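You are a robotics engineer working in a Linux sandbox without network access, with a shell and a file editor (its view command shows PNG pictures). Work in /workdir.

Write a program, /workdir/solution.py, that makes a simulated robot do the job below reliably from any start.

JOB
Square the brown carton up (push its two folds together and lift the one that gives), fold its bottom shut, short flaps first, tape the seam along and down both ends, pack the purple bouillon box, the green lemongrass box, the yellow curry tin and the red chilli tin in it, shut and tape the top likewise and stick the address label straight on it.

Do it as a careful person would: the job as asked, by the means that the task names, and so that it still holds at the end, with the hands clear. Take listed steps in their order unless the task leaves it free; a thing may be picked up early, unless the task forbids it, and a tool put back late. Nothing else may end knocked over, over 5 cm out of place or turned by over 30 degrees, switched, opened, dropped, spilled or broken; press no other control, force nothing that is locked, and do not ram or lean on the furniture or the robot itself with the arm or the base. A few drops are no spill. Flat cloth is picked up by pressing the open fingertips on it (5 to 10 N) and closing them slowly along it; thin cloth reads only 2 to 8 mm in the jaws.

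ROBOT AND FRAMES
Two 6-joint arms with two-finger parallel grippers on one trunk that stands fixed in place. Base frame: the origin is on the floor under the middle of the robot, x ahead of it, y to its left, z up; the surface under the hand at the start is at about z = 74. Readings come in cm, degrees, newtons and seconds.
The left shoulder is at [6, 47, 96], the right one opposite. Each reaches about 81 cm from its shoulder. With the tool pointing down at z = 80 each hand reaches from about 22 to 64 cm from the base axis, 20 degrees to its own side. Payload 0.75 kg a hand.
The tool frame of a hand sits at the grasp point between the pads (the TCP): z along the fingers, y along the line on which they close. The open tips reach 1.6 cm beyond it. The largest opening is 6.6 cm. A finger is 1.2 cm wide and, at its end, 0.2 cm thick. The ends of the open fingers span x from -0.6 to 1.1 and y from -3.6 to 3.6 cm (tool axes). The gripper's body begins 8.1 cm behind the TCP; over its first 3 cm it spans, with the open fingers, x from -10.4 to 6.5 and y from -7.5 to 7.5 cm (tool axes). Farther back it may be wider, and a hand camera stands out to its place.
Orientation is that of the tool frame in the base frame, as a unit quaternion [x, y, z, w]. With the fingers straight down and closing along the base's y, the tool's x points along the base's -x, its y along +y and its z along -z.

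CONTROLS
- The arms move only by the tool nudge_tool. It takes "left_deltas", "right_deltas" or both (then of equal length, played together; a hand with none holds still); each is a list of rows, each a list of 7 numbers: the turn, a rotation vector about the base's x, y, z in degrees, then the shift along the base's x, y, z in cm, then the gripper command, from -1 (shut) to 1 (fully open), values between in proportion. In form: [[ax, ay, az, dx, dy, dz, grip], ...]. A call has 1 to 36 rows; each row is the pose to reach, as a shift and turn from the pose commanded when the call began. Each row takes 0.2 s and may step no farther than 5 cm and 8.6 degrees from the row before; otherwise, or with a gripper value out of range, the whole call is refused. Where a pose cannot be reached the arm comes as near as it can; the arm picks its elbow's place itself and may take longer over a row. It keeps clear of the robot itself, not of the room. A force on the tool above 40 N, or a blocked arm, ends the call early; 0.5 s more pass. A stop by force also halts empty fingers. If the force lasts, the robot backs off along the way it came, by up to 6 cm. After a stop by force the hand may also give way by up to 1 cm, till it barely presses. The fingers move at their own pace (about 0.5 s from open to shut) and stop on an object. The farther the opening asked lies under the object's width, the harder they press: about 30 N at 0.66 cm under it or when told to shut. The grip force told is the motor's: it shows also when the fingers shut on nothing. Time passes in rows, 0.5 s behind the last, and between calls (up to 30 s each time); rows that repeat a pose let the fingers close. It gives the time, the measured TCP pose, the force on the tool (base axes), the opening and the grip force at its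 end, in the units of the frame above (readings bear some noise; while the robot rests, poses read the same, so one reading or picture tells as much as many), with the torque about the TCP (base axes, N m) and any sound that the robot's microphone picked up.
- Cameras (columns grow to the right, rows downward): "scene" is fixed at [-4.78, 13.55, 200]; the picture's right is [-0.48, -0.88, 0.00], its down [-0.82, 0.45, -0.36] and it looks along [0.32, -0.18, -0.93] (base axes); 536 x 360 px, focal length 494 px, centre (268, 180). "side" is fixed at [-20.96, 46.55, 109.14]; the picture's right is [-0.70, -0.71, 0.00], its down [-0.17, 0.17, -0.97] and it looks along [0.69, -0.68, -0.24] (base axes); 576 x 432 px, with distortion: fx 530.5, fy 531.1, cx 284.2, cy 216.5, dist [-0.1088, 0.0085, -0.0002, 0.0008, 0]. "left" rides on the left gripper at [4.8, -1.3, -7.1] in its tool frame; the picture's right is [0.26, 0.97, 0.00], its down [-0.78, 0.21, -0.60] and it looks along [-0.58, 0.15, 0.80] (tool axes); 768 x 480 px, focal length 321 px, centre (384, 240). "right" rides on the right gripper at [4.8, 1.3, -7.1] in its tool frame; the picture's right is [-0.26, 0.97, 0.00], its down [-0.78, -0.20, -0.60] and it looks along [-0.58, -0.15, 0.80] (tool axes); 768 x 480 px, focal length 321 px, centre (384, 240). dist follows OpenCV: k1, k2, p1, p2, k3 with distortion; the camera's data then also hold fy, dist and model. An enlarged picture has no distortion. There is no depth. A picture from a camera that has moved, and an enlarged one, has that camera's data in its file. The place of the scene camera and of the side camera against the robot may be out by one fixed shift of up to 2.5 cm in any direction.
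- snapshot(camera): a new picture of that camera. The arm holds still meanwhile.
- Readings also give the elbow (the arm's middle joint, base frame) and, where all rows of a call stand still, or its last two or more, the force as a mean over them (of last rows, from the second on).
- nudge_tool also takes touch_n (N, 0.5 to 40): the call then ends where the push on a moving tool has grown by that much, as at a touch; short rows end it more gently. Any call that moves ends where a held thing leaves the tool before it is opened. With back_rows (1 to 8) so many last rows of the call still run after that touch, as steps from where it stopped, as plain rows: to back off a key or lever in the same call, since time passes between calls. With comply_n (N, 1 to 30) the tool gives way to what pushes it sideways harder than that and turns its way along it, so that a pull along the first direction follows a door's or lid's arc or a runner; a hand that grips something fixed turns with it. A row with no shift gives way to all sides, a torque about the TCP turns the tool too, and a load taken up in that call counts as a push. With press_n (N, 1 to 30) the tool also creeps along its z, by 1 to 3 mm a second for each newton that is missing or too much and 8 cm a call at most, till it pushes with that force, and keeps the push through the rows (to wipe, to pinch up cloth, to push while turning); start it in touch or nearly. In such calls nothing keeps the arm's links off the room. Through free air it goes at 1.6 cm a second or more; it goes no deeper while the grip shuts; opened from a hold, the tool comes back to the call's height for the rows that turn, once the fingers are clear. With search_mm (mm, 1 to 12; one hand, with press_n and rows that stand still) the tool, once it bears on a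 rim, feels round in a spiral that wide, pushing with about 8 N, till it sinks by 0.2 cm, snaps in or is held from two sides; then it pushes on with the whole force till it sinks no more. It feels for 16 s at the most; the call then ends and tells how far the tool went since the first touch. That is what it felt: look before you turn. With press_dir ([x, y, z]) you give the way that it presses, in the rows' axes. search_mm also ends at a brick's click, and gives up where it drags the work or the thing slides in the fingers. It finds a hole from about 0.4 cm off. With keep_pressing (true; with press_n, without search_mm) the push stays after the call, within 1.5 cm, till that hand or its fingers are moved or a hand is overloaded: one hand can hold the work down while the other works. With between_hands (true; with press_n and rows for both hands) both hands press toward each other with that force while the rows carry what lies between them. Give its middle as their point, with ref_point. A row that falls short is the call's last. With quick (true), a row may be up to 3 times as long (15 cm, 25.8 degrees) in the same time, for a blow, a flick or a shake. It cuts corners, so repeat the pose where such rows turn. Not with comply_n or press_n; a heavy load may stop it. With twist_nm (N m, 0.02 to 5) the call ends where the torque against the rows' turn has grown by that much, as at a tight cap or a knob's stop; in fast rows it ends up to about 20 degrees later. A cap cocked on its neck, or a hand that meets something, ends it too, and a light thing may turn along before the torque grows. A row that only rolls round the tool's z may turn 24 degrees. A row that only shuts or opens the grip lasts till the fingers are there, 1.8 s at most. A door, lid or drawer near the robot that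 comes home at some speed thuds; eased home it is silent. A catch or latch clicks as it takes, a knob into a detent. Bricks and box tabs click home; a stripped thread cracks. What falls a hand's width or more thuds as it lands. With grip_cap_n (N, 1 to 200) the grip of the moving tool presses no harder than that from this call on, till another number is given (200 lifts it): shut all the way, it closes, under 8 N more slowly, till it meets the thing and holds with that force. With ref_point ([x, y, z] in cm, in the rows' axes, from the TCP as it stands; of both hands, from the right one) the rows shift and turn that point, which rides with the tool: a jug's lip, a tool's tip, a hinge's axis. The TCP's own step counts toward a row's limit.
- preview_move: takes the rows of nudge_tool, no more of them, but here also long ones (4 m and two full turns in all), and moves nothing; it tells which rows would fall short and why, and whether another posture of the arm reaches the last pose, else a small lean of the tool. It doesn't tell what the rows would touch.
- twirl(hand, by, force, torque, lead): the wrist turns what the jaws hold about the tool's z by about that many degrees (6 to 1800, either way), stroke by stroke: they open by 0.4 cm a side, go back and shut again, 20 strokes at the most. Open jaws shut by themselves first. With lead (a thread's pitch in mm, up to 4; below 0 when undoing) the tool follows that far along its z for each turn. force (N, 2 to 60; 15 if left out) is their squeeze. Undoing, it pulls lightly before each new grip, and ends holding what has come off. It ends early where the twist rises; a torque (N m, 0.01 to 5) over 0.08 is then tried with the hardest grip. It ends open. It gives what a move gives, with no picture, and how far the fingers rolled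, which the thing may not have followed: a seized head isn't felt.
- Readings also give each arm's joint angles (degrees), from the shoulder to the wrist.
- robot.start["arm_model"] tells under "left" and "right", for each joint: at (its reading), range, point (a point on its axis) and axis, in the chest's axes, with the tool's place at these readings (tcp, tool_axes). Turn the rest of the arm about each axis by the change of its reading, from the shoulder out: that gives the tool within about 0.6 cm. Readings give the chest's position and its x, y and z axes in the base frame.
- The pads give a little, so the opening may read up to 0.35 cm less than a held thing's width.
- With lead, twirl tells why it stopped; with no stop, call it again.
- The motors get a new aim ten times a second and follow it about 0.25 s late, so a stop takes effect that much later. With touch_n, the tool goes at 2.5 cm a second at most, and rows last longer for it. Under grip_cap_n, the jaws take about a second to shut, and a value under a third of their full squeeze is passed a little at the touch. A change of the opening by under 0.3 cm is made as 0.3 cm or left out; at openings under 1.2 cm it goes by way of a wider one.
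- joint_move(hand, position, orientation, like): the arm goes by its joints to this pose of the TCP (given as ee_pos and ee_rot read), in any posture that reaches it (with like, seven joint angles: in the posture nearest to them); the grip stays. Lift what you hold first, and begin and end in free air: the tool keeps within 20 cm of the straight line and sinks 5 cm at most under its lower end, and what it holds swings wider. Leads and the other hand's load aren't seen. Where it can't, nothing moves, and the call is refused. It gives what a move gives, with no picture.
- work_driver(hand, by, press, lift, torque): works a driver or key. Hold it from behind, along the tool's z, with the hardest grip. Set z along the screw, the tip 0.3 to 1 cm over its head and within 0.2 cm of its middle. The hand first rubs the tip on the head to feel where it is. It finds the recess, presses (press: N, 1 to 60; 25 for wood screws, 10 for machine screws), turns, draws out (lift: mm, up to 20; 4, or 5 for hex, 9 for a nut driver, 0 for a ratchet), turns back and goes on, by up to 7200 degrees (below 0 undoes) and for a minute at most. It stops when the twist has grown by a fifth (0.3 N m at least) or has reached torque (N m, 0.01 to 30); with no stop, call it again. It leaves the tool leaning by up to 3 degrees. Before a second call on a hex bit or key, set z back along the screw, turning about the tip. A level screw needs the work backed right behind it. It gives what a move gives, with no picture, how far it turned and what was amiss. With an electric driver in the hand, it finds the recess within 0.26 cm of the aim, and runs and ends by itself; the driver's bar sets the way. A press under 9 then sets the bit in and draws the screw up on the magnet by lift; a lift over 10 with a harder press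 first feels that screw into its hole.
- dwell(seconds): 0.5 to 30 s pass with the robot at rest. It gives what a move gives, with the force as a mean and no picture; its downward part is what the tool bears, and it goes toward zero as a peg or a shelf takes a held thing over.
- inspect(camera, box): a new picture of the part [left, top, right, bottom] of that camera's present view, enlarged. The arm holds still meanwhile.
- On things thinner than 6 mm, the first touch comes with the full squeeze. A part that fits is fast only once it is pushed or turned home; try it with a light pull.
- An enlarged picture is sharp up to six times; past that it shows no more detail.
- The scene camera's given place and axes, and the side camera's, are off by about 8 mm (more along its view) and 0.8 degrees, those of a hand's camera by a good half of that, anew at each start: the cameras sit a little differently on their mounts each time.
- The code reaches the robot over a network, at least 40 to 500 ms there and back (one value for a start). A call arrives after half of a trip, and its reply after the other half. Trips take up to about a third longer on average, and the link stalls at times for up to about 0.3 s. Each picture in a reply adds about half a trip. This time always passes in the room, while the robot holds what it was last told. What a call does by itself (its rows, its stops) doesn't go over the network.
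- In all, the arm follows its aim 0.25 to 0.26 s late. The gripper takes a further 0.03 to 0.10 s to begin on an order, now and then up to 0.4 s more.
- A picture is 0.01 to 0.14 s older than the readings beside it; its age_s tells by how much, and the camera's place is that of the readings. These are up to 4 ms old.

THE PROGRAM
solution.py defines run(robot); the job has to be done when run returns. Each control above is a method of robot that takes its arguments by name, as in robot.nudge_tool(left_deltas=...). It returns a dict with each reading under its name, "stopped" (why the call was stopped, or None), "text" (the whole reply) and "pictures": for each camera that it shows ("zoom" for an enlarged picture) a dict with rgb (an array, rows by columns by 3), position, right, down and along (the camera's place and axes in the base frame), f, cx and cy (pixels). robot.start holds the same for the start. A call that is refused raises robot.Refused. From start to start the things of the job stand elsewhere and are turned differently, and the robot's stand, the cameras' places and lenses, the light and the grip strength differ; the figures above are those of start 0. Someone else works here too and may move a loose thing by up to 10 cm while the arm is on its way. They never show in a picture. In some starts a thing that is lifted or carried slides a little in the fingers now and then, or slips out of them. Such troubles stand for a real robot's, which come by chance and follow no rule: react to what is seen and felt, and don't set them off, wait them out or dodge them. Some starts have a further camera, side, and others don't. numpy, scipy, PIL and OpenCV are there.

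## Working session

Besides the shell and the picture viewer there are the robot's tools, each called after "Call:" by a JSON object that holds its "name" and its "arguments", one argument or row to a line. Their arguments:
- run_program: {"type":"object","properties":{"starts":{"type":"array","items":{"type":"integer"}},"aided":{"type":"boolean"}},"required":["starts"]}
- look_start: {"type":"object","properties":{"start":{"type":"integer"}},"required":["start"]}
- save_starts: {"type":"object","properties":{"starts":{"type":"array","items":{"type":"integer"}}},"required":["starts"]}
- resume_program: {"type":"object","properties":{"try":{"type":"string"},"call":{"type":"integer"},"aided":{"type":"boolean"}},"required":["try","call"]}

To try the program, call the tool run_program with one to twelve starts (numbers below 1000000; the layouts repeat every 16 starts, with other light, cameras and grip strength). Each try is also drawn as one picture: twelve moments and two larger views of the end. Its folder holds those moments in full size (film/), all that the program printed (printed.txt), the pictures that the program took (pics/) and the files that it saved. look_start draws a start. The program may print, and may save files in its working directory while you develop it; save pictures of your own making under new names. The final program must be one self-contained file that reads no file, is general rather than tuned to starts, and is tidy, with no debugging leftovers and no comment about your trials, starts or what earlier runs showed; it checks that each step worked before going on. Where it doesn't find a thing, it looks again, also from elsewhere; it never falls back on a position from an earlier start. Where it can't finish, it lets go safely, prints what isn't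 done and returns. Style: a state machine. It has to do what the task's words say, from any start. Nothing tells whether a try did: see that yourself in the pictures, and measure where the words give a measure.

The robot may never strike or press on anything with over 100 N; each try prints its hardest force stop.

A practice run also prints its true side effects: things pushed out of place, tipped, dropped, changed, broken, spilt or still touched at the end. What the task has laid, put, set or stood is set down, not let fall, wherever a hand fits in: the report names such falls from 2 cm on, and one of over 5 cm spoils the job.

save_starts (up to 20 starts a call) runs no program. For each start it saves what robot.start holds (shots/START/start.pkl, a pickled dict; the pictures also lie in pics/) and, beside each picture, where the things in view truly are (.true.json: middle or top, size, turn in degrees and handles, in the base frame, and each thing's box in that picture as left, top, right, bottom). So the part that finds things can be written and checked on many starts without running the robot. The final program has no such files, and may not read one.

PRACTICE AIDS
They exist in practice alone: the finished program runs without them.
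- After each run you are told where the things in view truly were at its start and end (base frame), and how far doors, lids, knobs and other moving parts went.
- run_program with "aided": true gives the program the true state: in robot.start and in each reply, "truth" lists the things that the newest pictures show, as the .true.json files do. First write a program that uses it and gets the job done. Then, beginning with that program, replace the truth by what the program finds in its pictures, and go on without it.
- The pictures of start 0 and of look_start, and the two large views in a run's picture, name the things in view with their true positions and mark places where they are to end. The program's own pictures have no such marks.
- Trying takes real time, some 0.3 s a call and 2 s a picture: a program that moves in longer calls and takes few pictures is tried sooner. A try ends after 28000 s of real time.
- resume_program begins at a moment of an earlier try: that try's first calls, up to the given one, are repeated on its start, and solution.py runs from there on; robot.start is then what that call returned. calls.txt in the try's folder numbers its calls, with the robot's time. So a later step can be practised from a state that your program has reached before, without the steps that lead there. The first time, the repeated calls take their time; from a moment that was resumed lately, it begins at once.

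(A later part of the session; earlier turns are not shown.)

```bash
cd /workdir; cat src/p1_geometry.py src/p2_arms.py
```

```text
"""Erects a carton, tapes its bottom, packs it, tapes its top and labels it.

Lengths are in cm and angles in degrees; a pose is a 4 x 4 matrix in the base frame.
The job is a state machine (class Job). It first calibrates both arms and the scene
camera against the flat carton and then works from models fitted to the pictures.
"""
from itertools import combinations, product

import cv2
import numpy as np
from scipy.spatial.transform import Rotation

X, Y, Z = np.eye(3)
TABLE = 74.0
TIP = 1.6
OPEN = 6.6


class Trouble(Exception):
    """A step did not work."""


# ------------------------------------------------------------------ geometry

def V(*values):
    return np.array(values, float)


def norm(v):
    return float(np.linalg.norm(v))


def unit(v):
    return np.asarray(v, float) / max(norm(v), 1e-9)


def sind(a):
    return np.sin(np.radians(a))


def cosd(a):
    return np.cos(np.radians(a))


def wrap(a):
    return (a + 180) % 360 - 180


def heading(a):
    return V(cosd(a), sind(a), 0)


def bearing(v):
    return float(np.degrees(np.arctan2(v[1], v[0])))


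def tilt(toward, a):
    """Straight down, swung by a toward a level direction."""
    return unit(toward) * sind(a) - Z * cosd(a)


def turn(axis, a):
    x, y, z = unit(axis)
    K = np.array([[0, -z, y], [z, 0, -x], [-y, x, 0]])
    return np.eye(3) + sind(a) * K + (1 - cosd(a)) * K @ K


def spin(v):
    return turn(v, norm(v))


def rotvec(R):
    return np.degrees(Rotation.from_matrix(R).as_rotvec())


def aim(z, x):
    """Axes with this z, and with x as near as can be to the given one."""
    z = unit(z)
    y = unit(np.cross(z, x))
    return np.column_stack([np.cross(y, z), y, z])


def pose(R=np.eye(3), p=(0, 0, 0)):
    T = np.eye(4)
    T[:3, :3], T[:3, 3] = R, p
    return T


def on_table(x, y, yaw):
    return pose(turn(Z, yaw), (x, y, TABLE))


def place_of(T):
    return V(T[0, 3], T[1, 3], bearing(T[:3, 0]))


def tip_pose(R, p, side=0.0):
    """Tool pose that puts the fingertip at tool y = side on the point p."""
    return pose(R, p - R @ V(0, side, TIP))


def nudged(x, pivot):
    """The motion by the shift x[:3] and the rotation vector x[3:6] about a pivot."""
    R = spin(x[3:6])
    return pose(R, pivot + x[:3] - R @ pivot)


def inv(T):
    return pose(T[:3, :3].T, -T[:3, :3].T @ T[:3, 3])


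def at(T, p):
    return np.asarray(p, float) @ T[:3, :3].T + T[:3, 3]


def shifted(T, d):
    return pose(T[:3, :3], T[:3, 3] + d)


def blend(A, B, t):
    return pose(spin(rotvec(B[:3, :3] @ A[:3, :3].T) * t) @ A[:3, :3], A[:3, 3] * (1 - t) + B[:3, 3] * t)


def gap(A, B):
    """Distance and angle between two poses."""
    cosine = (np.trace(B[:3, :3] @ A[:3, :3].T) - 1) / 2
    return V(norm(A[:3, 3] - B[:3, 3]), np.degrees(np.arccos(np.clip(cosine, -1, 1))))


def steps_between(A, B, cm, deg):
    return max(1, int(np.ceil(max(gap(A, B) / (cm, deg)) - 1e-6)))


def dense(poses, cm=3.0, deg=8.0):
    out = poses[:1]
    for A, B in zip(poses, poses[1:]):
        n = steps_between(A, B, cm, deg)
        out += [blend(A, B, (k + 1) / n) for k in range(n)]
    return out


def grid(x, y, z, n=2):
    """Points that fill a box, n along each axis; with n = 2 its corners."""
    return np.stack(np.meshgrid(*[np.linspace(*r, k) for r, k in zip((x, y, z), np.resize(n, 3))]), -1).reshape(-1, 3)


def drum(x, y, radius, z):
    """Corners of an upright cylinder."""
    return np.array([heading(a) * radius + (x, y, h) for a in range(0, 360, 20) for h in z])


def block(T, x, y, z, rounding=0.0):
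    """An obstacle: the ranges x, y and z in the frame T, its upright edges rounded."""
    ranges = np.array([x, y, z], float)
    return inv(T @ pose(p=ranges.mean(1))), np.diff(ranges)[:, 0] / 2 - (rounding, rounding, 0), rounding


def distance(blocks, points):
    """Signed distance of each point from the nearest block."""
    signed = lambda a, b: np.hypot(np.maximum(a, 0), np.maximum(b, 0)) + np.minimum(np.maximum(a, b), 0)
    out = np.full(len(points), 99.0)
    for T, half, rounding in blocks:
        x, y, z = (np.abs(at(T, points)) - half).T
        out = np.minimum(out, signed(signed(x, y) - rounding, z))
    return out


# ---------------------------------------------------------------------- arms

LIMITS = np.array([[-175, 175], [-104, 70], [24, 178], [-175, 175], [-105, 126], [-175, 175]], float)
UPPER_ARM, FOREARM, HAND = np.hypot(6, 30), 30.0, 20.0
ELBOW_KINK = np.degrees(np.arctan2(6, 30))
TOOL_AXES = np.column_stack([-Z, Y, X])
PARKED, SIDE, FAR = V(-40, -25, 120, 0, 50, 0), 56, 58
FURNITURE = [block(np.eye(4), (-50, 150), (-150, 150), (0, TABLE)),
             block(np.eye(4), (-30, 19), (-150, 150), (0, 85)),
             block(np.eye(4), (19, 150), (-150, -SIDE), (0, 83)),
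             block(np.eye(4), (19, 48), (36, 150), (0, 83)),
             block(np.eye(4), (48, 150), (40, 150), (0, 83))]


def hand_points(sign, width):
    """Points on the fingers, their rail, the wrist, the camera and its counterpart (tool frame)."""
    fingers = [(sx * (0.55 + 0.33 * d if d < 7 else 2.0), sy * (width / 2 + y), TIP - d)
               for d in (0, 1.5, 3, 4.5, 6.4, 8.5) for sx in (1, -1) for sy in (1, -1)
               for y in (0.07 * max(0, d - 1.5), min(2.6, 0.2 + 0.37 * d))]
    return np.vstack([fingers, grid((-3, 2.7), (-7.5, 7.5), (-11, -8.1), (3, 8, 2)), grid((-3.5, 2), (-2.5, 2.5), (-22, -11), (2, 2, 5)),
                      grid((4.3, 6.5), (-1.3 * sign - 1.2, -1.3 * sign + 1.2), (-9.5, -7)),
                      grid((-11.5, -5), (-2.3, 2.3), (-14, -9), (4, 3, 2))])


class Arm:
    """One arm. All of its poses and joint angles are true ones: the readings plus the calibrated offsets."""

    def __init__(self, hands, side):
        self.hands, self.side, self.sign = hands, side, 1 if side == 'left' else -1
        self.shoulder = V(6, 47 * self.sign, 96)
        self.base = [block(pose(p=self.shoulder), (-11, 11), (-11, 11), (-30, 14), 11)]
        self.offset = np.zeros(6)
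        self.shapes = [hand_points(self.sign, w) for w in range(8)]
        self.held = np.zeros((0, 3))
        self.jaws = OPEN
        # Per big joint: the way it last ran, its sag and dead band, and the doubt about those two.
        self.way = np.zeros(3)
        self.slack = np.array([[0, 0.12], [-0.5, 0.65], [-0.2, 0.38]])
        self.doubt = np.array([np.diag(d) for d in ((0.05, 0.005), (0.2, 0.05), (0.2, 0.03))])

    def read(self, reply):
        self.reading = np.delete(V(*reply[self.side + '_joint angles']), 2)
        self.read_pose = pose(Rotation.from_quat(reply[self.side + '_ee_rot']).as_matrix(), reply[self.side + '_ee_pos'])
        self.force = V(*reply[self.side + '_wrist_force'])
        self.moment = V(*reply[self.side + '_moment']) * 100
        self.width = reply[self.side + '_grip_width']

    def resume(self):
        """Take the present pose as the commanded one, as the robot does after a stop."""
        self.command, self.goal, self.way = self.read_pose, self.pose, np.zeros(3)

    @property
    def q(self):
        return self.reading + self.offset

    @property
    def pose(self):
        return self.correction(self.reading, self.offset) @ self.read_pose

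    @property
    def tip(self):
        return at(self.pose, (0, 0, TIP))

    @property
    def lag(self):
        return self.goal[:3, 3] - self.pose[:3, 3]

    def correction(self, reading, offset):
        return self.forward(reading + offset) @ inv(self.forward(reading))

    def chain(self, q):
        """Tool pose, elbow and wrist."""
        R = turn(Z, -self.sign * q[0]) @ turn(Y, q[1])
        elbow = self.shoulder + R @ V(6, 0, 30)
        R = R @ turn(Y, q[2] - 90)
        wrist = elbow + R[:, 0] * FOREARM
        R = R @ turn(X, -self.sign * q[3]) @ turn(Y, q[4]) @ turn(X, -self.sign * q[5])
        return pose(R @ TOOL_AXES, wrist + R[:, 0] * HAND), elbow, wrist

    def forward(self, q):
        return self.chain(q)[0]

    def postures(self, T):
        """Both wrist postures for a pose; out of reach the elbow lies beyond its limit."""
        w = T[:3, 3] - HAND * T[:3, 2] - self.shoulder
        d = np.clip(norm(w), 5, UPPER_ARM + FOREARM - 0.02)
        corner = lambda a, b, c: np.degrees(np.arccos((a * a + b * b - c * c) / (2 * a * b)))
        q1 = bearing((w[2], np.hypot(w[0], w[1]))) - corner(UPPER_ARM, d, FOREARM) - ELBOW_KINK
        q2 = 180 - corner(UPPER_ARM, FOREARM, d) + ELBOW_KINK
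        R = (turn(Z, bearing(w)) @ turn(Y, q1 + q2 - 90)).T @ T[:3, :3] @ TOOL_AXES.T
        bend = np.degrees(np.arccos(np.clip(R[0, 0], -1, 1)))
        return [V(-self.sign * bearing(w), q1, q2, -self.sign * bearing((-f * R[2, 0], f * R[1, 0])), f * bend,
                  -self.sign * bearing((f * R[0, 2], f * R[0, 1]))) for f in (1, -1)]

    def margin(self, q):
        """Degrees to the nearest joint limit or to the straight wrist."""
        q = q - self.offset
        return min((q - LIMITS[:, 0]).min(), (LIMITS[:, 1] - q).min(), abs(q[4]) - 6)

    def track(self, poses, q):
        """The joint angles that carry on from q through the poses."""
        out = []
        for T in poses:
            q = q + min((wrap(p - q) for p in self.postures(T)), key=lambda d: np.abs(d).sum())
            out.append(q)
        return out

    def plan(self, path):
        """The margin and the first joint angles of the best posture for a path."""
        poses = dense(path)
        ways = [(min(map(self.margin, self.track(poses, q))), q) for q in self.postures(path[0])]
        return max(ways, key=lambda w: min(w[0], 10) - np.abs(w[1] - self.q).sum() / 200)

    def choose(self, options, path_of):
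        """Of several options the one whose path is followed best."""
        def worth(option):
            path = path_of(option)
            margin, q = self.plan(path)
            room = distance(FURNITURE[1:], np.vstack([at(T, self.shapes[-1]) for T in path])).min()
            return min(margin, 12) + 4 * min(room - 1, 0) - np.abs(q - self.q).sum() / 100
        return max(options, key=worth)

    def look_pose(self, eye, target, up):
        """The tool pose that sets the camera at eye, looking at target."""
        R = aim(target - eye, up) @ aim(V(-0.58, 0.15 * self.sign, 0.8), X).T
        return pose(R, eye - R @ V(4.8, -1.3 * self.sign, -7.1))

    def body(self, q, width=None):
        """Points on the arm and on what it holds, and their radii."""
        T, elbow, wrist = self.chain(q)
        t = np.linspace(0, 1, 8)[:, None]
        links = np.vstack([wrist + t * (elbow - wrist), wrist + t[:3] * (T[:3, 3] - wrist), elbow + t[:5] * (self.shoulder - elbow)])
        hand = np.vstack([self.shapes[int(np.clip(round(self.width if width is None else width), 0, 7))], self.held])
        return np.vstack([at(T, hand), links]), np.r_[np.zeros(len(hand)), np.full(len(links), 3.5)]

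    def lead(self, path):
        """Commands that carry the joints through their dead band onto the wanted poses."""
        track, out = self.track([self.goal] + path, self.q), []
        for before, q in zip(track, track[1:]):
            self.way = np.clip(self.way + (q - before)[:3] / 0.08, -1, 1)
            T = self.forward(q - self.offset + np.r_[self.slack[:, 0] + self.slack[:, 1] * self.way, 0, 0, 0])
            last = out[-1] if out else self.command
            out.append(blend(last, T, 1 / max(1, *gap(last, T) / (4.9, 8.4))))
        return out

    def learn(self, before):
        """Update sag and dead band from where a free move came to rest."""
        now = self.postures(self.read_pose)[0]
        miss = self.postures(self.command)[0] - now
        for j in range(3):
            h = V(1, self.way[j])
            error = miss[j] - h @ self.slack[j]
            if abs(h[1]) == 1 and (self.reading[j] - before[j]) * h[1] > 0.3 and abs(error) < 1.2:
                P = self.doubt[j] + np.diag([0.02, 0.0005])
                gain = P @ h / (h @ P @ h + 0.04)
                self.slack[j] += gain * error
                self.doubt[j] = P - np.outer(gain, h @ P)

    def play(self, path, jaws, **how):
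        self.hands.play({self: path}, {self: jaws}, **how)

    def move(self, path, jaws=None, **how):
        self.hands.move({self: path}, {} if jaws is None else {self: jaws}, **how)

    def shift(self, d, **how):
        self.move(shifted(self.goal, d), **how)

    def grip(self, jaws, hold=1, **how):
        self.move(self.goal, jaws, hold=hold, loaded=True, **how)

    def settle(self, T, times=2):
        """Correct the goal until the hand truly stands at T."""
        for _ in range(times):
            error = T[:3, 3] - self.pose[:3, 3]
            if norm(error) > 0.12:
                self.shift(0.8 * error, loaded=True)

    def feel(self, d, most, step=0.35):
        """Step along d until the hand stays behind; gives its pose at the touch."""
        behind = np.clip(self.lag @ d, -0.2, 0.2)
        for _ in range(int(most / step) + 1):
            last = self.pose[:3, 3]
            self.shift(d * step, loaded=True)
            if (self.pose[:3, 3] - last) @ d < step / 2 and (self.lag @ d - behind > 0.45 or -self.force @ d > 11):
                return self.pose
        raise Trouble('felt nothing where a surface should be')

    def swing(self, q, splits=2):
        """Go to a posture by the joints, in shorter legs if the robot refuses; tells whether it got there.
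        A nearly straight arm reads a brisk start as a great force, so it is first bent slowly."""
        if self.q[2] < min(48, q[2] - 1) and self.q[4] * q[4] > 0:
            share = min(1, (54 - self.q[2]) / (q[2] - self.q[2]))
            self.move([self.forward(self.q + (q - self.q) * share * k / 5) for k in range(1, 6)], cm=2.5, loaded=True)
        T, like = self.forward(q - self.offset), np.insert(q - self.offset, 2, 0)
        try:
            reply = self.hands.call('joint_move', hand=self.side, position=T[:3, 3].tolist(), like=like.tolist(),
                                    orientation=Rotation.from_matrix(T[:3, :3]).as_quat().tolist())
        except self.hands.robot.Refused:
            return splits > 0 and all(self.swing(x, splits - 1) for x in ((self.q + q) / 2, q))
        self.resume()
        self.doubt[:, 0, 0] += (0.02, 0.4, 0.2)
        if reply['stopped']:
            raise Trouble(reply['stopped'])
        self.command = T
        return True

    def travel(self, q):
        if not any(all(self.swing(x) for x in self.hands.route(self, q, detour=k > 0)) for k in range(5)):
            raise Trouble(f'the {self.side} arm found no way')

    def goto(self, path):
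        """Go to the first pose of a path, clear of everything, in a posture that can follow the rest."""
        margin, q = self.plan(path)
        if margin < 0:
            raise Trouble(f'out of the {self.side} arm\'s reach')
        self.travel(q)


class Hands:
    """Both arms, and the obstacles that they keep clear of."""

    def __init__(self, robot):
        self.robot, self.obstacles, self.rng = robot, {}, np.random.default_rng(1)
        self.arms = self.left, self.right = Arm(self, 'left'), Arm(self, 'right')
        for arm in self.arms:
            arm.read(robot.start)
            arm.resume()

    def call(self, name, **args):
        reply = getattr(self.robot, name)(**args)
        for arm in self.arms:
            if arm.side + '_ee_pos' in reply:
                arm.read(reply)
        return reply

    def play(self, paths, jaws=None, loaded=False, carrying=False, **options):
        """One row per pose. loaded: the hands bear on something. carrying: losing a held thing is trouble."""
        n = max(map(len, paths.values()))
        padded = lambda rows: (list(rows) + [rows[-1]] * n)[:n]
        paths = {arm: padded(path) for arm, path in paths.items()}
        jaws = {arm: padded(np.atleast_1d((jaws or {}).get(arm, arm.jaws))) for arm in paths}
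        first, restarts, heard = 0, 0, ''
        while first < n:
            last, rows, before = min(n, first + 36), {}, {arm: arm.reading for arm in paths}
            for arm, path in paths.items():
                C, led = arm.command, arm.lead(path[first:last])
                rows[arm.side + '_deltas'] = [
                    np.r_[rotvec(T[:3, :3] @ C[:3, :3].T), T[:3, 3] - C[:3, 3], np.clip(2 * w / OPEN - 1, -1, 1)].tolist()
                    for T, w in zip(led, jaws[arm][first:last])]
                arm.command, arm.goal, arm.jaws = led[-1], path[last - 1], jaws[arm][last - 1]
            reply = self.call('nudge_tool', **rows, **options)
            stopped, heard = reply['stopped'], heard + str(reply.get('heard'))
            for arm in paths:
                if stopped or 'short' in reply['text']:
                    arm.resume()
                elif not loaded:
                    arm.learn(before[arm])
            if stopped:
                if carrying or 'held thing' not in stopped:
                    raise Trouble(stopped)
                restarts += 1
                if restarts > 2:
                    break
                last = min(range(first, last), key=lambda i: sum(gap(paths[arm][i], arm.pose) @ (1, 0.25) for arm in paths))
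            first = last
        self.heard = heard

    def move(self, goals, jaws=None, cm=3.0, deg=6.5, hold=1, **how):
        """Straight through each hand's waypoints, all hands in step."""
        goals = {arm: [arm.goal] + (g if isinstance(g, list) else [g]) for arm, g in goals.items()}
        for arm in jaws or {}:
            goals.setdefault(arm, [arm.goal, arm.goal])
        paths = {arm: [] for arm in goals}
        for i in range(max(map(len, goals.values())) - 1):
            legs = {arm: (g[min(i, len(g) - 1)], g[min(i + 1, len(g) - 1)]) for arm, g in goals.items()}
            n = max(steps_between(A, B, cm, deg) for A, B in legs.values())
            for arm, (A, B) in legs.items():
                paths[arm] += [blend(A, B, (k + 1) / n) for k in range(n)]
        self.play({arm: path + path[-1:] * hold for arm, path in paths.items()}, jaws, **how)

    def blocks(self, skip=()):
        return [b for name, blocks in self.obstacles.items() if name not in skip for b in blocks]

    def room(self, arm, q, blocks=None, width=None):
        """Clearance of a posture from the furniture, the arm's own base and the blocks (by default all things)."""
        points, radii = arm.body(q, width)
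        things = FURNITURE + (self.blocks() if blocks is None else blocks)
        return min((distance(things, points) - radii).min(), distance(arm.base, points[radii == 0]).min())

    def allows(self, arm, path, blocks=None, width=None, room=0.35):
        """Whether an arm can follow a path and has room at its waypoints."""
        if max(norm(T[:3, 3] - HAND * T[:3, 2] - arm.shoulder) for T in path) > UPPER_ARM + FOREARM - 1:
            return False
        margin, q = arm.plan(path)
        return margin > 4 and all(self.room(arm, x, blocks, width) > room for x in arm.track(path, q))

    def route(self, arm, b, detour, want=3.0):
        """Joint waypoints to the posture b that keep clear of everything, the other arm and the back of the table included."""
        other = self.left if arm is self.right else self.right
        peer, peer_radii = (x[::2] for x in other.body(other.q))
        a, rng = arm.q, self.rng

        def room(q):
            points, radii = arm.body(q)
            apart = np.linalg.norm(points[::2, None] - peer, axis=2) - radii[::2, None] - peer_radii
            return min(self.room(arm, q), apart.min() - 2)

        def clear(p, q, room_p, room_q, want=want):
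            A, B = arm.forward(p)[:3, 3], arm.forward(q)[:3, 3]
            n = int(np.abs((q - p) * (1, 1, 1, 0.4, 0.5, 0.3)).max() / 3) + 2
            for t in sorted(np.arange(1, n) / n, key=lambda t: abs(t - 0.5)):
                x = p + (q - p) * t
                P = arm.forward(x)[:3, 3]
                if P[2] < min(A[2], B[2]) - 4 or norm(P - A - (B - A) * t) > 16:
                    return False
                if room(x) < min(want, room_p - 0.3 + 8 * t, room_q - 0.3 + 8 * (1 - t)):
                    return False
            return True

        ends = room(a), room(b)
        if not detour and clear(a, b, *ends):
            return [b]
        trees = [[a]], [[b]]
        for tree, q, end in zip(trees, (a, b), ends):
            T = arm.forward(q)
            for lean in [unit(arm.shoulder - T[:3, 3]) / 4] + [heading(angle) / 2 for angle in range(0, 360, 45)]:
                for z in (8, 16) if end < want + 2 and len(tree) == 1 else ():
                    x = arm.track([shifted(T, (Z + lean) * z)], q)[0]
                    if arm.margin(x) > 4 and x[2] > 45 and room(x) > want and clear(q, x, end, 9, min(want, end - 0.2)):
                        tree.append([q, x])
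        for k in range(1200):
            x = a + (b - a) * rng.uniform() + rng.normal(0, (14, 12, 14, 20, 20, 20)) * (0.5 + k % 400 / 150) - (8, 12, 0, 0, 0, 0)
            if arm.margin(x) < 4 or x[2] < 55 or x[0] > 85 or arm.forward(x)[0, 3] > FAR or room(x) < want + 0.5:
                continue
            links = []
            for tree, end in zip(trees, ends):
                near = sorted(tree[1:], key=lambda way: np.abs(way[-1] - x).sum())[:3]
                links.append(next((way for way in tree[:1] + near if clear(way[-1], x, end if len(way) == 1 else 9, 9)), None))
            if all(links):
                return links[0][1:] + [x] + links[1][::-1]
            for tree, way in zip(trees, links):
                if way:
                    tree.append(way + [x])
        raise Trouble(f'no free way for the {arm.side} arm')
```

```bash
cd /workdir; sed -n '1,112p;290,348p;850,1020p' src/p6_job.py
```

```text
# ------------------------------------------------------------------- the job

TASKS = ('square the carton', 'fold its bottom', 'tape its bottom', 'pack the goods', 'fold its top', 'tape its top', 'stick the label on')
PINCH_U, SCOOP_TILT, SCOOP_DEPTH, TUBE, BENT, FLAP_LOAD = 13.0, 50, 2.3, 25.2, 7, 6.8
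GUN_ANGLE, RESCUES, PATIENCE = 41, 6, 22
CLASP = V(11.35 - 3.3 * sind(40), 3.3 * cosd(40) - 7.85, 0)


class Job(Bench):
    """Each state is a method that does one step, checks it and names the next state."""

    # Where to go on after trouble in a state, if not in the same one.
    AFTER_TROUBLE = dict(calibrate='survey', stand_up='make_room', square='make_room', long_flaps='short_flaps',
                         fetch_gun='find_gun', hang_gun='find_gun', tape='find_gun', return_gun='find_gun', check_tape='hold_shut')

    def __init__(self, robot):
        super().__init__(robot)
        self.done, self.depth, self.gun_home, self.gun_grip, self.sag = 0, None, None, None, None
        self.slid, self.taped, self.rescues = False, False, 0

    def run(self, state='survey'):
        effort = {}
        while state:
            stage = state, self.done, len(self.packed)
            effort[stage] = effort.get(stage, 0) + 1
            if effort[stage] > PATIENCE:
                self.let_go()
                break
            try:
                state = getattr(self, state)()
            except (Trouble, self.hands.robot.Refused) as trouble:
                print(f'{state}: {trouble}')
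                effort[stage] += 3
                self.let_go()
                state = self.AFTER_TROUBLE.get(state, state)
        left_over = TASKS[self.done:] + ('put the gun back',) * (self.gun_home is not None)
        print(f'Not done: {", ".join(left_over)}.' if left_over else 'The carton is packed, taped and labelled.')

    def let_go(self):
        """Put down what is held, open the hands and take them away; each part is tried whatever the others do."""
        def clear(arm):
            arm.held = np.zeros((0, 3))
            arm.goal = arm.pose
            arm.grip(min(OPEN, arm.width + 2.5), grip_cap_n=200)
            if self.hands.room(arm, arm.q) < 3 or arm.tip[2] < TABLE + 15:
                back = shifted(arm.goal, -4 * arm.goal[:3, 2])
                arm.move([back, shifted(back, Z * 6)], cm=1.5, loaded=True)

        def attempt(step, *args):
            try:
                step(*args)
            except (Trouble, self.hands.robot.Refused) as trouble:
                print(f'while letting go: {trouble}')
        put_back, self.put_back = self.put_back, None
        for _ in range(2):
            if put_back and any(arm.jaws == 0 and arm.width > 1.4 for arm in self.hands.arms):
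                attempt(put_back)
        for step, arm in product((clear, self.park), (self.right, self.left)):
            attempt(step, arm)

    # Looking round

    def survey(self):
        self.eyes.forget()
        self.hands.obstacles = {'unseen': [block(np.eye(4), (19, 85), (-100, 100), (0, 84))]}
        self.park(self.left, self.right)
        for view in self.views(self.flat.region, self.hands.arms):
            place = self.flat.seek(view)
            if place is not None:
                self.eyes.errors[30:] = place
                if self.eyes.calibrate(view if view.arm else self.eyes.scene(at(on_table(*place), FLAT_CARTON), 9), FLAT_CARTON):
                    return 'calibrate'
        raise Trouble('did not find the flat carton')

    def calibrate(self):
        """Picture the carton from widely different postures, which shows each joint's offset."""
        middle, rng = at(on_table(*self.eyes.errors[30:]), (7.5, 0, 0)), self.hands.rng
        for arm in self.hands.arms:
            postures = []
            while len(postures) < 40:
                eye = middle + rng.uniform((max(-24, 21 - middle[0]), -25, 22), (14, 25, 38)) + Y * 8 * arm.sign
                T = arm.look_pose(eye, middle + rng.normal(0, (4, 4, 0)), heading(rng.uniform(0, 360)) + Z * rng.uniform(-0.3, 0.5))
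                postures += [q for q in arm.postures(T) if arm.margin(q) > 8 and abs(q[3]) < 120 and self.hands.room(arm, q) > 5][:1]
            spread, chosen = np.array(postures) * (1, 1, 1, 0.6, 1, 0.3), [0]
            while len(chosen) < 9:
                chosen.append(int(np.linalg.norm(spread[:, None] - spread[chosen], axis=2).min(1).argmax()))
            fitted = 0
            while chosen:
                k = min(chosen, key=lambda k: np.abs(postures[k] - arm.q).sum())
                chosen.remove(k)
                arm.travel(postures[k])
                self.hands.call('dwell', seconds=0.5)
                fitted += self.eyes.calibrate(self.eyes.hand(arm, balance=True), FLAT_CARTON)
            self.park(arm)
            if fitted < 6:
                raise Trouble(f'the {arm.side} camera\'s pictures of the carton do not agree')
        return 'take_stock'

    def take_stock(self):
        for things in ([self.flat], self.goods + [self.label], [self.gun]):
            self.locate(things, self.hands.arms)
        del self.hands.obstacles['unseen']
        self.edge = min(thing.points[:, 0].min() for thing in self.goods + [self.flat])
        self.border = min(22, max(good.points[:, 1].max() for good in self.goods) + 2.5)
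        self.work = V(np.clip(self.edge + 11.5, 40, 41), -14.5, -46)
        return 'make_room'

    # Squaring the carton

    @staticmethod
        return 'short_flaps'

    # Folding

    def pinch_flap(self, arm, k, x, leans, goal=None, angles=()):
        """Take hold of a flap in a way that lets the hand carry the carton to a goal and turn the flap to the angles.
        Gives the tool's pose in the hinge's frame as a function of the flap's angle."""
        hinge, a0 = self.box.hinge(k), self.box.flaps[k]
        then = hinge if goal is None else on_table(*goal) @ inv(self.box.pose) @ hinge
        path = lambda how: ([hinge @ flap_pinch(a0, *how, r, x) for r in (10.5, 5.3)]
                            + [then @ flap_pinch(a, *how, 5.3, x) for a in (a0, *angles)])
        how = arm.choose([(camera, lean) for camera in (1, -1) for lean in leans], path)
        arm.grip(5, hold=0)
        arm.goto(path(how))
        self.see_box(arm)
        arm.move(self.box.hinge(k) @ flap_pinch(self.box.flaps[k], *how, 5.3, x), cm=1.5)
        arm.grip(0)
        if arm.width < 0.06:
            raise Trouble('missed the flap')
        return lambda a, r=5.3: flap_pinch(a, *how, r, x)

    def slide_box(self, goal):
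        """Slide the open carton by its front flap."""
        box, arm = self.box, self.right
        pinch = self.pinch_flap(arm, FRONT, 3, (-30, -15, 0, 15, 30), goal)
        start, K = box.pose, inv(box.pose) @ arm.goal
        arm.move([blend(start, on_table(*goal), t) @ K for t in np.linspace(0, 1, 7)[1:]], cm=2, loaded=True)
        box.state[:3] = goal
        arm.grip(3)
        arm.move(box.hinge(FRONT) @ pinch(box.flaps[FRONT], 12), loaded=True)
        self.see_box(arm)

    def carry_box(self, goal):
        """Slide the shut carton between both hands, which clasp two opposite edges."""
        box, arms, there = self.box, self.hands.arms, on_table(*goal)

        def path(arm, lean, camera):
            inward = arm.sign * heading(-40)
            stations = [(0, 2, -5), (0, -3, -4)] + [(t, -3.5, 1.3) for t in (0, 0.3, 0.7, 1)] + [(1, -3, -4), (1, 4, -5)]
            return [blend(box.pose, there, t) @ tip_pose(aim(tilt(inward, lean), camera * Z), inward * press - arm.sign * CLASP + Z * (box.top + z))
                    for t, z, press in stations]
        self.hands.move({}, {arm: OPEN for arm in arms}, hold=0)
        how = {}
        for arm in arms:
            how[arm] = arm.choose([(lean, camera) for lean in (50, 35) for camera in (1, -1)], lambda how: path(arm, *how))
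            arm.goto(path(arm, *how[arm]))
        self.see_box(*arms)
        self.hands.move({arm: path(arm, *how[arm])[1:] for arm in arms}, cm=1.2, deg=4, loaded=True)
        box.state[:3] = goal
        self.note(box)
        self.park(*arms)
        self.see_box()

    def centre_box(self):
        """Bring the carton, if it has strayed, to where both hands can work on it."""
        shut = self.box.flaps[FRONT] > 30
        if (gap(self.box.pose, on_table(*self.work)) > ((4.5, 12) if shut else (1.5, 5.5))).any():
            (self.carry_box if shut else self.slide_box)(self.work)

        return 'open_top'

    def open_top(self):
        """Bend the long flaps outward, so that the hand fits in."""
        left, right = self.hands.arms
        box = self.box
        self.park(left, right)
        self.see_box()
        self.centre_box()
        pinches = {right: (FRONT, self.pinch_flap(right, FRONT, 3, (-30, -15, 0, 15, 30), angles=(-55,))),
                   left: (BACK, self.pinch_flap(left, BACK, 5, (45,), angles=(-55,)))}
        flare = lambda angles, r=5.3, **how: self.hands.move(
            {arm: [box.hinge(k) @ shifted(pinch(a, r), Y * min(0, a + 20) / 15 * (arm is left)) for a in angles]
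             for arm, (k, pinch) in pinches.items()}, loaded=True, **how)
        flare((-20, -37, -55), deg=5, hold=6)
        flare((-37, -24))
        self.hands.move({}, {left: 4, right: 4}, loaded=True)
        flare((-24,), 12.5)
        box.flaps[[FRONT, BACK]] = -24
        self.note(box)
        self.park(left, right)
        self.see_box()
        if box.flaps[[FRONT, BACK]].max() > -14:
            raise Trouble('the top does not stay open')
        return 'pack'

    def packing_path(self, good, K, facing, roll):
        """Tool poses down into the carton: the boxes lie side by side in its middle, clear of the short flaps' swing,
        and each tin stands on a box. The hand rolls to reach a side while its body stays between the flaps."""
        pitch = min(0, 15 - np.degrees(np.arccos(-K[2, 2])))
        path = []
        for z, share in ((19.5 - good.level, 0), (8, 0), (4, 1), (0, 1)):
            T = pose(turn(X, roll * good.row * share) @ turn(Z, facing) @ turn(Y, pitch) @ turn(Z, -bearing(K[:3, 0])))
            foot = V(0, (3.7 if good.round else 3.25) * good.row * share, good.level + z - at(T, good.hull)[:, 2].min())
            path.append(self.box.pose @ shifted(T, foot) @ K)
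        return path

    def pack(self):
        arm, box, good = self.right, self.box, self.loose[0]
        self.park(self.left, self.right)
        self.see_box()
        if self.find_inside(good, arm, glance=True):
            return 'pack' if self.loose else 'short_flaps'
        self.locate(self.loose, self.hands.arms)
        grasps = list(self.packing_grasps(good, good.place))
        if not grasps:
            self.bring_in_reach(good)
            return 'pack'
        K = arm.choose(grasps, lambda K: [good.pose @ K])
        self.take(good, arm, K)
        good.level = self.floor_for(good)

        def worth(how):
            path = self.packing_path(good, K, *how)
            hand = np.vstack([at(T, arm.shapes[round(good.width + 1)]) for T in dense(path, 1.5)])
            return box.room_inside(hand) - how[1] / 50 + min(arm.plan(path)[0], 5)
        try:
            how = max([(facing, roll) for facing in (0, 180) for roll in range(8, 21, 2)], key=worth)
            arm.goto(self.packing_path(good, K, *how))
            self.check_grip(good, arm)
            self.see_box(arm)
            path = self.packing_path(good, K, *how)
            arm.move(path[0])
            arm.settle(path[0], 1)
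            bottom, path = path[-1][2, 3], [shifted(T, arm.lag) for T in path]
            arm.move(path[1], cm=2, carrying=True)
            arm.move(path[2:], cm=1.2, loaded=True, carrying=True)
            if arm.pose[2, 3] - bottom > 0.75:
                path[2:] = [shifted(T, box.pose[:3, 1] * 0.7 * good.row) for T in path[2:]]
                arm.move(path[2:], cm=1.2, loaded=True, carrying=True)
        finally:
            good.level = 0.0
        self.release(good, arm)
        arm.move(path[2::-1], cm=2, loaded=True)
        if not self.find_inside(good, arm):
            raise Trouble(f'the {good.name} is not in the carton')
        return 'pack' if self.loose else 'short_flaps'

    def floor_for(self, good):
        return 2 * BOARD + sum(g.height for g in self.packed if g.row == good.row)

    def find_inside(self, good, arm, glance=False):
        """Look into the carton for a good; one that is found there counts as packed."""
        x, y = self.box.state[:2]
        target = V(x, y, TABLE + 3)
        view = self.eyes.scene(self.box.points) if glance else self.peek(arm, target, [Z * 31 + heading(a) * 2 for a in (0, 180)])
        good.level = self.floor_for(good)
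        place = good.seek(view, (x - 10, x + 10, y - 10, y + 10))
        if place is None or (np.abs(at(inv(self.box.pose), V(*place[:2], 0))[:2]) > (10, 6.5)).any():
            good.level = 0.0
            return False
        good.place = place
        good.fit([view], place)
        self.hands.obstacles.pop(good.name, None)
        self.packed.append(good)
        self.done = 3 if self.loose else 4
        return True

    # The label

    def clear_of_box(self, path):
        """If the left hand would meet the shut carton on a path, slide the carton along its length with that hand's fingertips."""
        box, left = self.box, self.left
        hand = np.vstack([at(T, left.shapes[4]) for T in dense(path, 1)])
        cm = next((cm for cm in (0, 2, 3, 4, 5) if distance(box.blocks(), hand - cm * box.pose[:3, 0]).min() > 1.2), 6)
        if cm:
            poke = lambda x, z: box.pose @ tip_pose(aim(tilt(X, 30), -X), V(x - 11.2, 0, z))
            left.grip(OPEN, hold=0)
            left.goto([poke(-3, 14), poke(-3, 5), poke(cm, 5)])
            left.move([poke(-3, 5), poke(cm, 5), poke(cm - 3, 5), poke(cm - 3, 14)], cm=1, loaded=True)
            box.state[:2] += cm * box.pose[:2, 0]
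            self.note(box)
            self.park(left)
            self.see_box()

    def stick_label(self):
        """Draw the label off its feeder, lay it along the back flap and dab it down with the other hand."""
        left, right = self.hands.arms
        box, label = self.box, self.label
        self.see_box()
        self.locate([label], self.hands.arms)
        flat_hand = aim(tilt(X, 65), -Y)
        end = lambda x, z=0.0: label.pose @ tip_pose(flat_hand, V(x - 5.7, 0, 7.5 + z))
        top = lambda: box.pose @ pose(p=(0, 3, box.top))
        lay = lambda x, z: top() @ tip_pose(flat_hand, V(x, 0, z))
        dab = lambda x, z: top() @ tip_pose(aim(tilt(V(-1, 1, 0), 25), -Y), V(x, 0, z))
        self.clear_of_box([end(-5, 3), end(-2.5), end(1.3), end(-2, 1.5), end(-6, 6)])
        left.grip(3.5, hold=0)
        left.goto([end(-5, 3), end(-3), end(1.3), end(-8, 15), lay(-2.5, 13), lay(-4.4, 0.6)])
        self.sight(label, left)
        left.move(end(-2.5))
        left.settle(end(-2.5), 1)
        left.shift(label.pose[:3, 0] * 3.8, cm=1)
        left.grip(0)
        left.move([end(-2, 1.5), end(-6, 6), end(-8, 15)], cm=0.9, loaded=True)
        right.grip(0, hold=0)
        right.goto([dab(11, 9), dab(3, 0), dab(-4, 0)])
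        left.held = grid((-4, 4), (-7, 7), (2, 12), 3)
        left.goto([lay(-2.5, 13), lay(-4.4, 0.6)])
        self.see_box(right, needed=False)
        left.move(lay(-2.5, 11))
        left.move([lay(-2.5, 6.3), lay(-3.5, 4), lay(-4.4, 0.6)], cm=0.8, loaded=True)
        left.held = np.zeros((0, 3))
        right.move([dab(3.8, 3), dab(3.8, -0.6), dab(3.8, -0.6), dab(3.8, 1.5), dab(0, 1.5), dab(0, -0.6)], cm=1.2, loaded=True)
        left.grip(0.8)
        left.move(lay(-8, 1.2), cm=0.5, loaded=True)
        left.move(lay(-14, 6))
        for x in (-2.5, -4.6):
            right.move([shifted(right.goal, Z * 2.1), dab(x, 1.5), dab(x, -0.6)], cm=1.2, loaded=True)
        right.shift(Z * 8, loaded=True)
        self.park(left, right)
        return 'check_label'

    def check_label(self):
        box, label = self.box, self.label
        self.see_box()
        label.level = box.top - 7.5
        if not label.fit([self.eyes.scene(box.points)], place_of(box.pose @ pose(p=3 * Y)), 2.0, 25):
            raise Trouble('the label is not on the carton')
        if abs(wrap(label.place[2] - box.state[2])) > 6:
            raise Trouble('the label is askew')
        self.done = len(TASKS)
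        return None


def run(robot):
    Job(robot).run()
```

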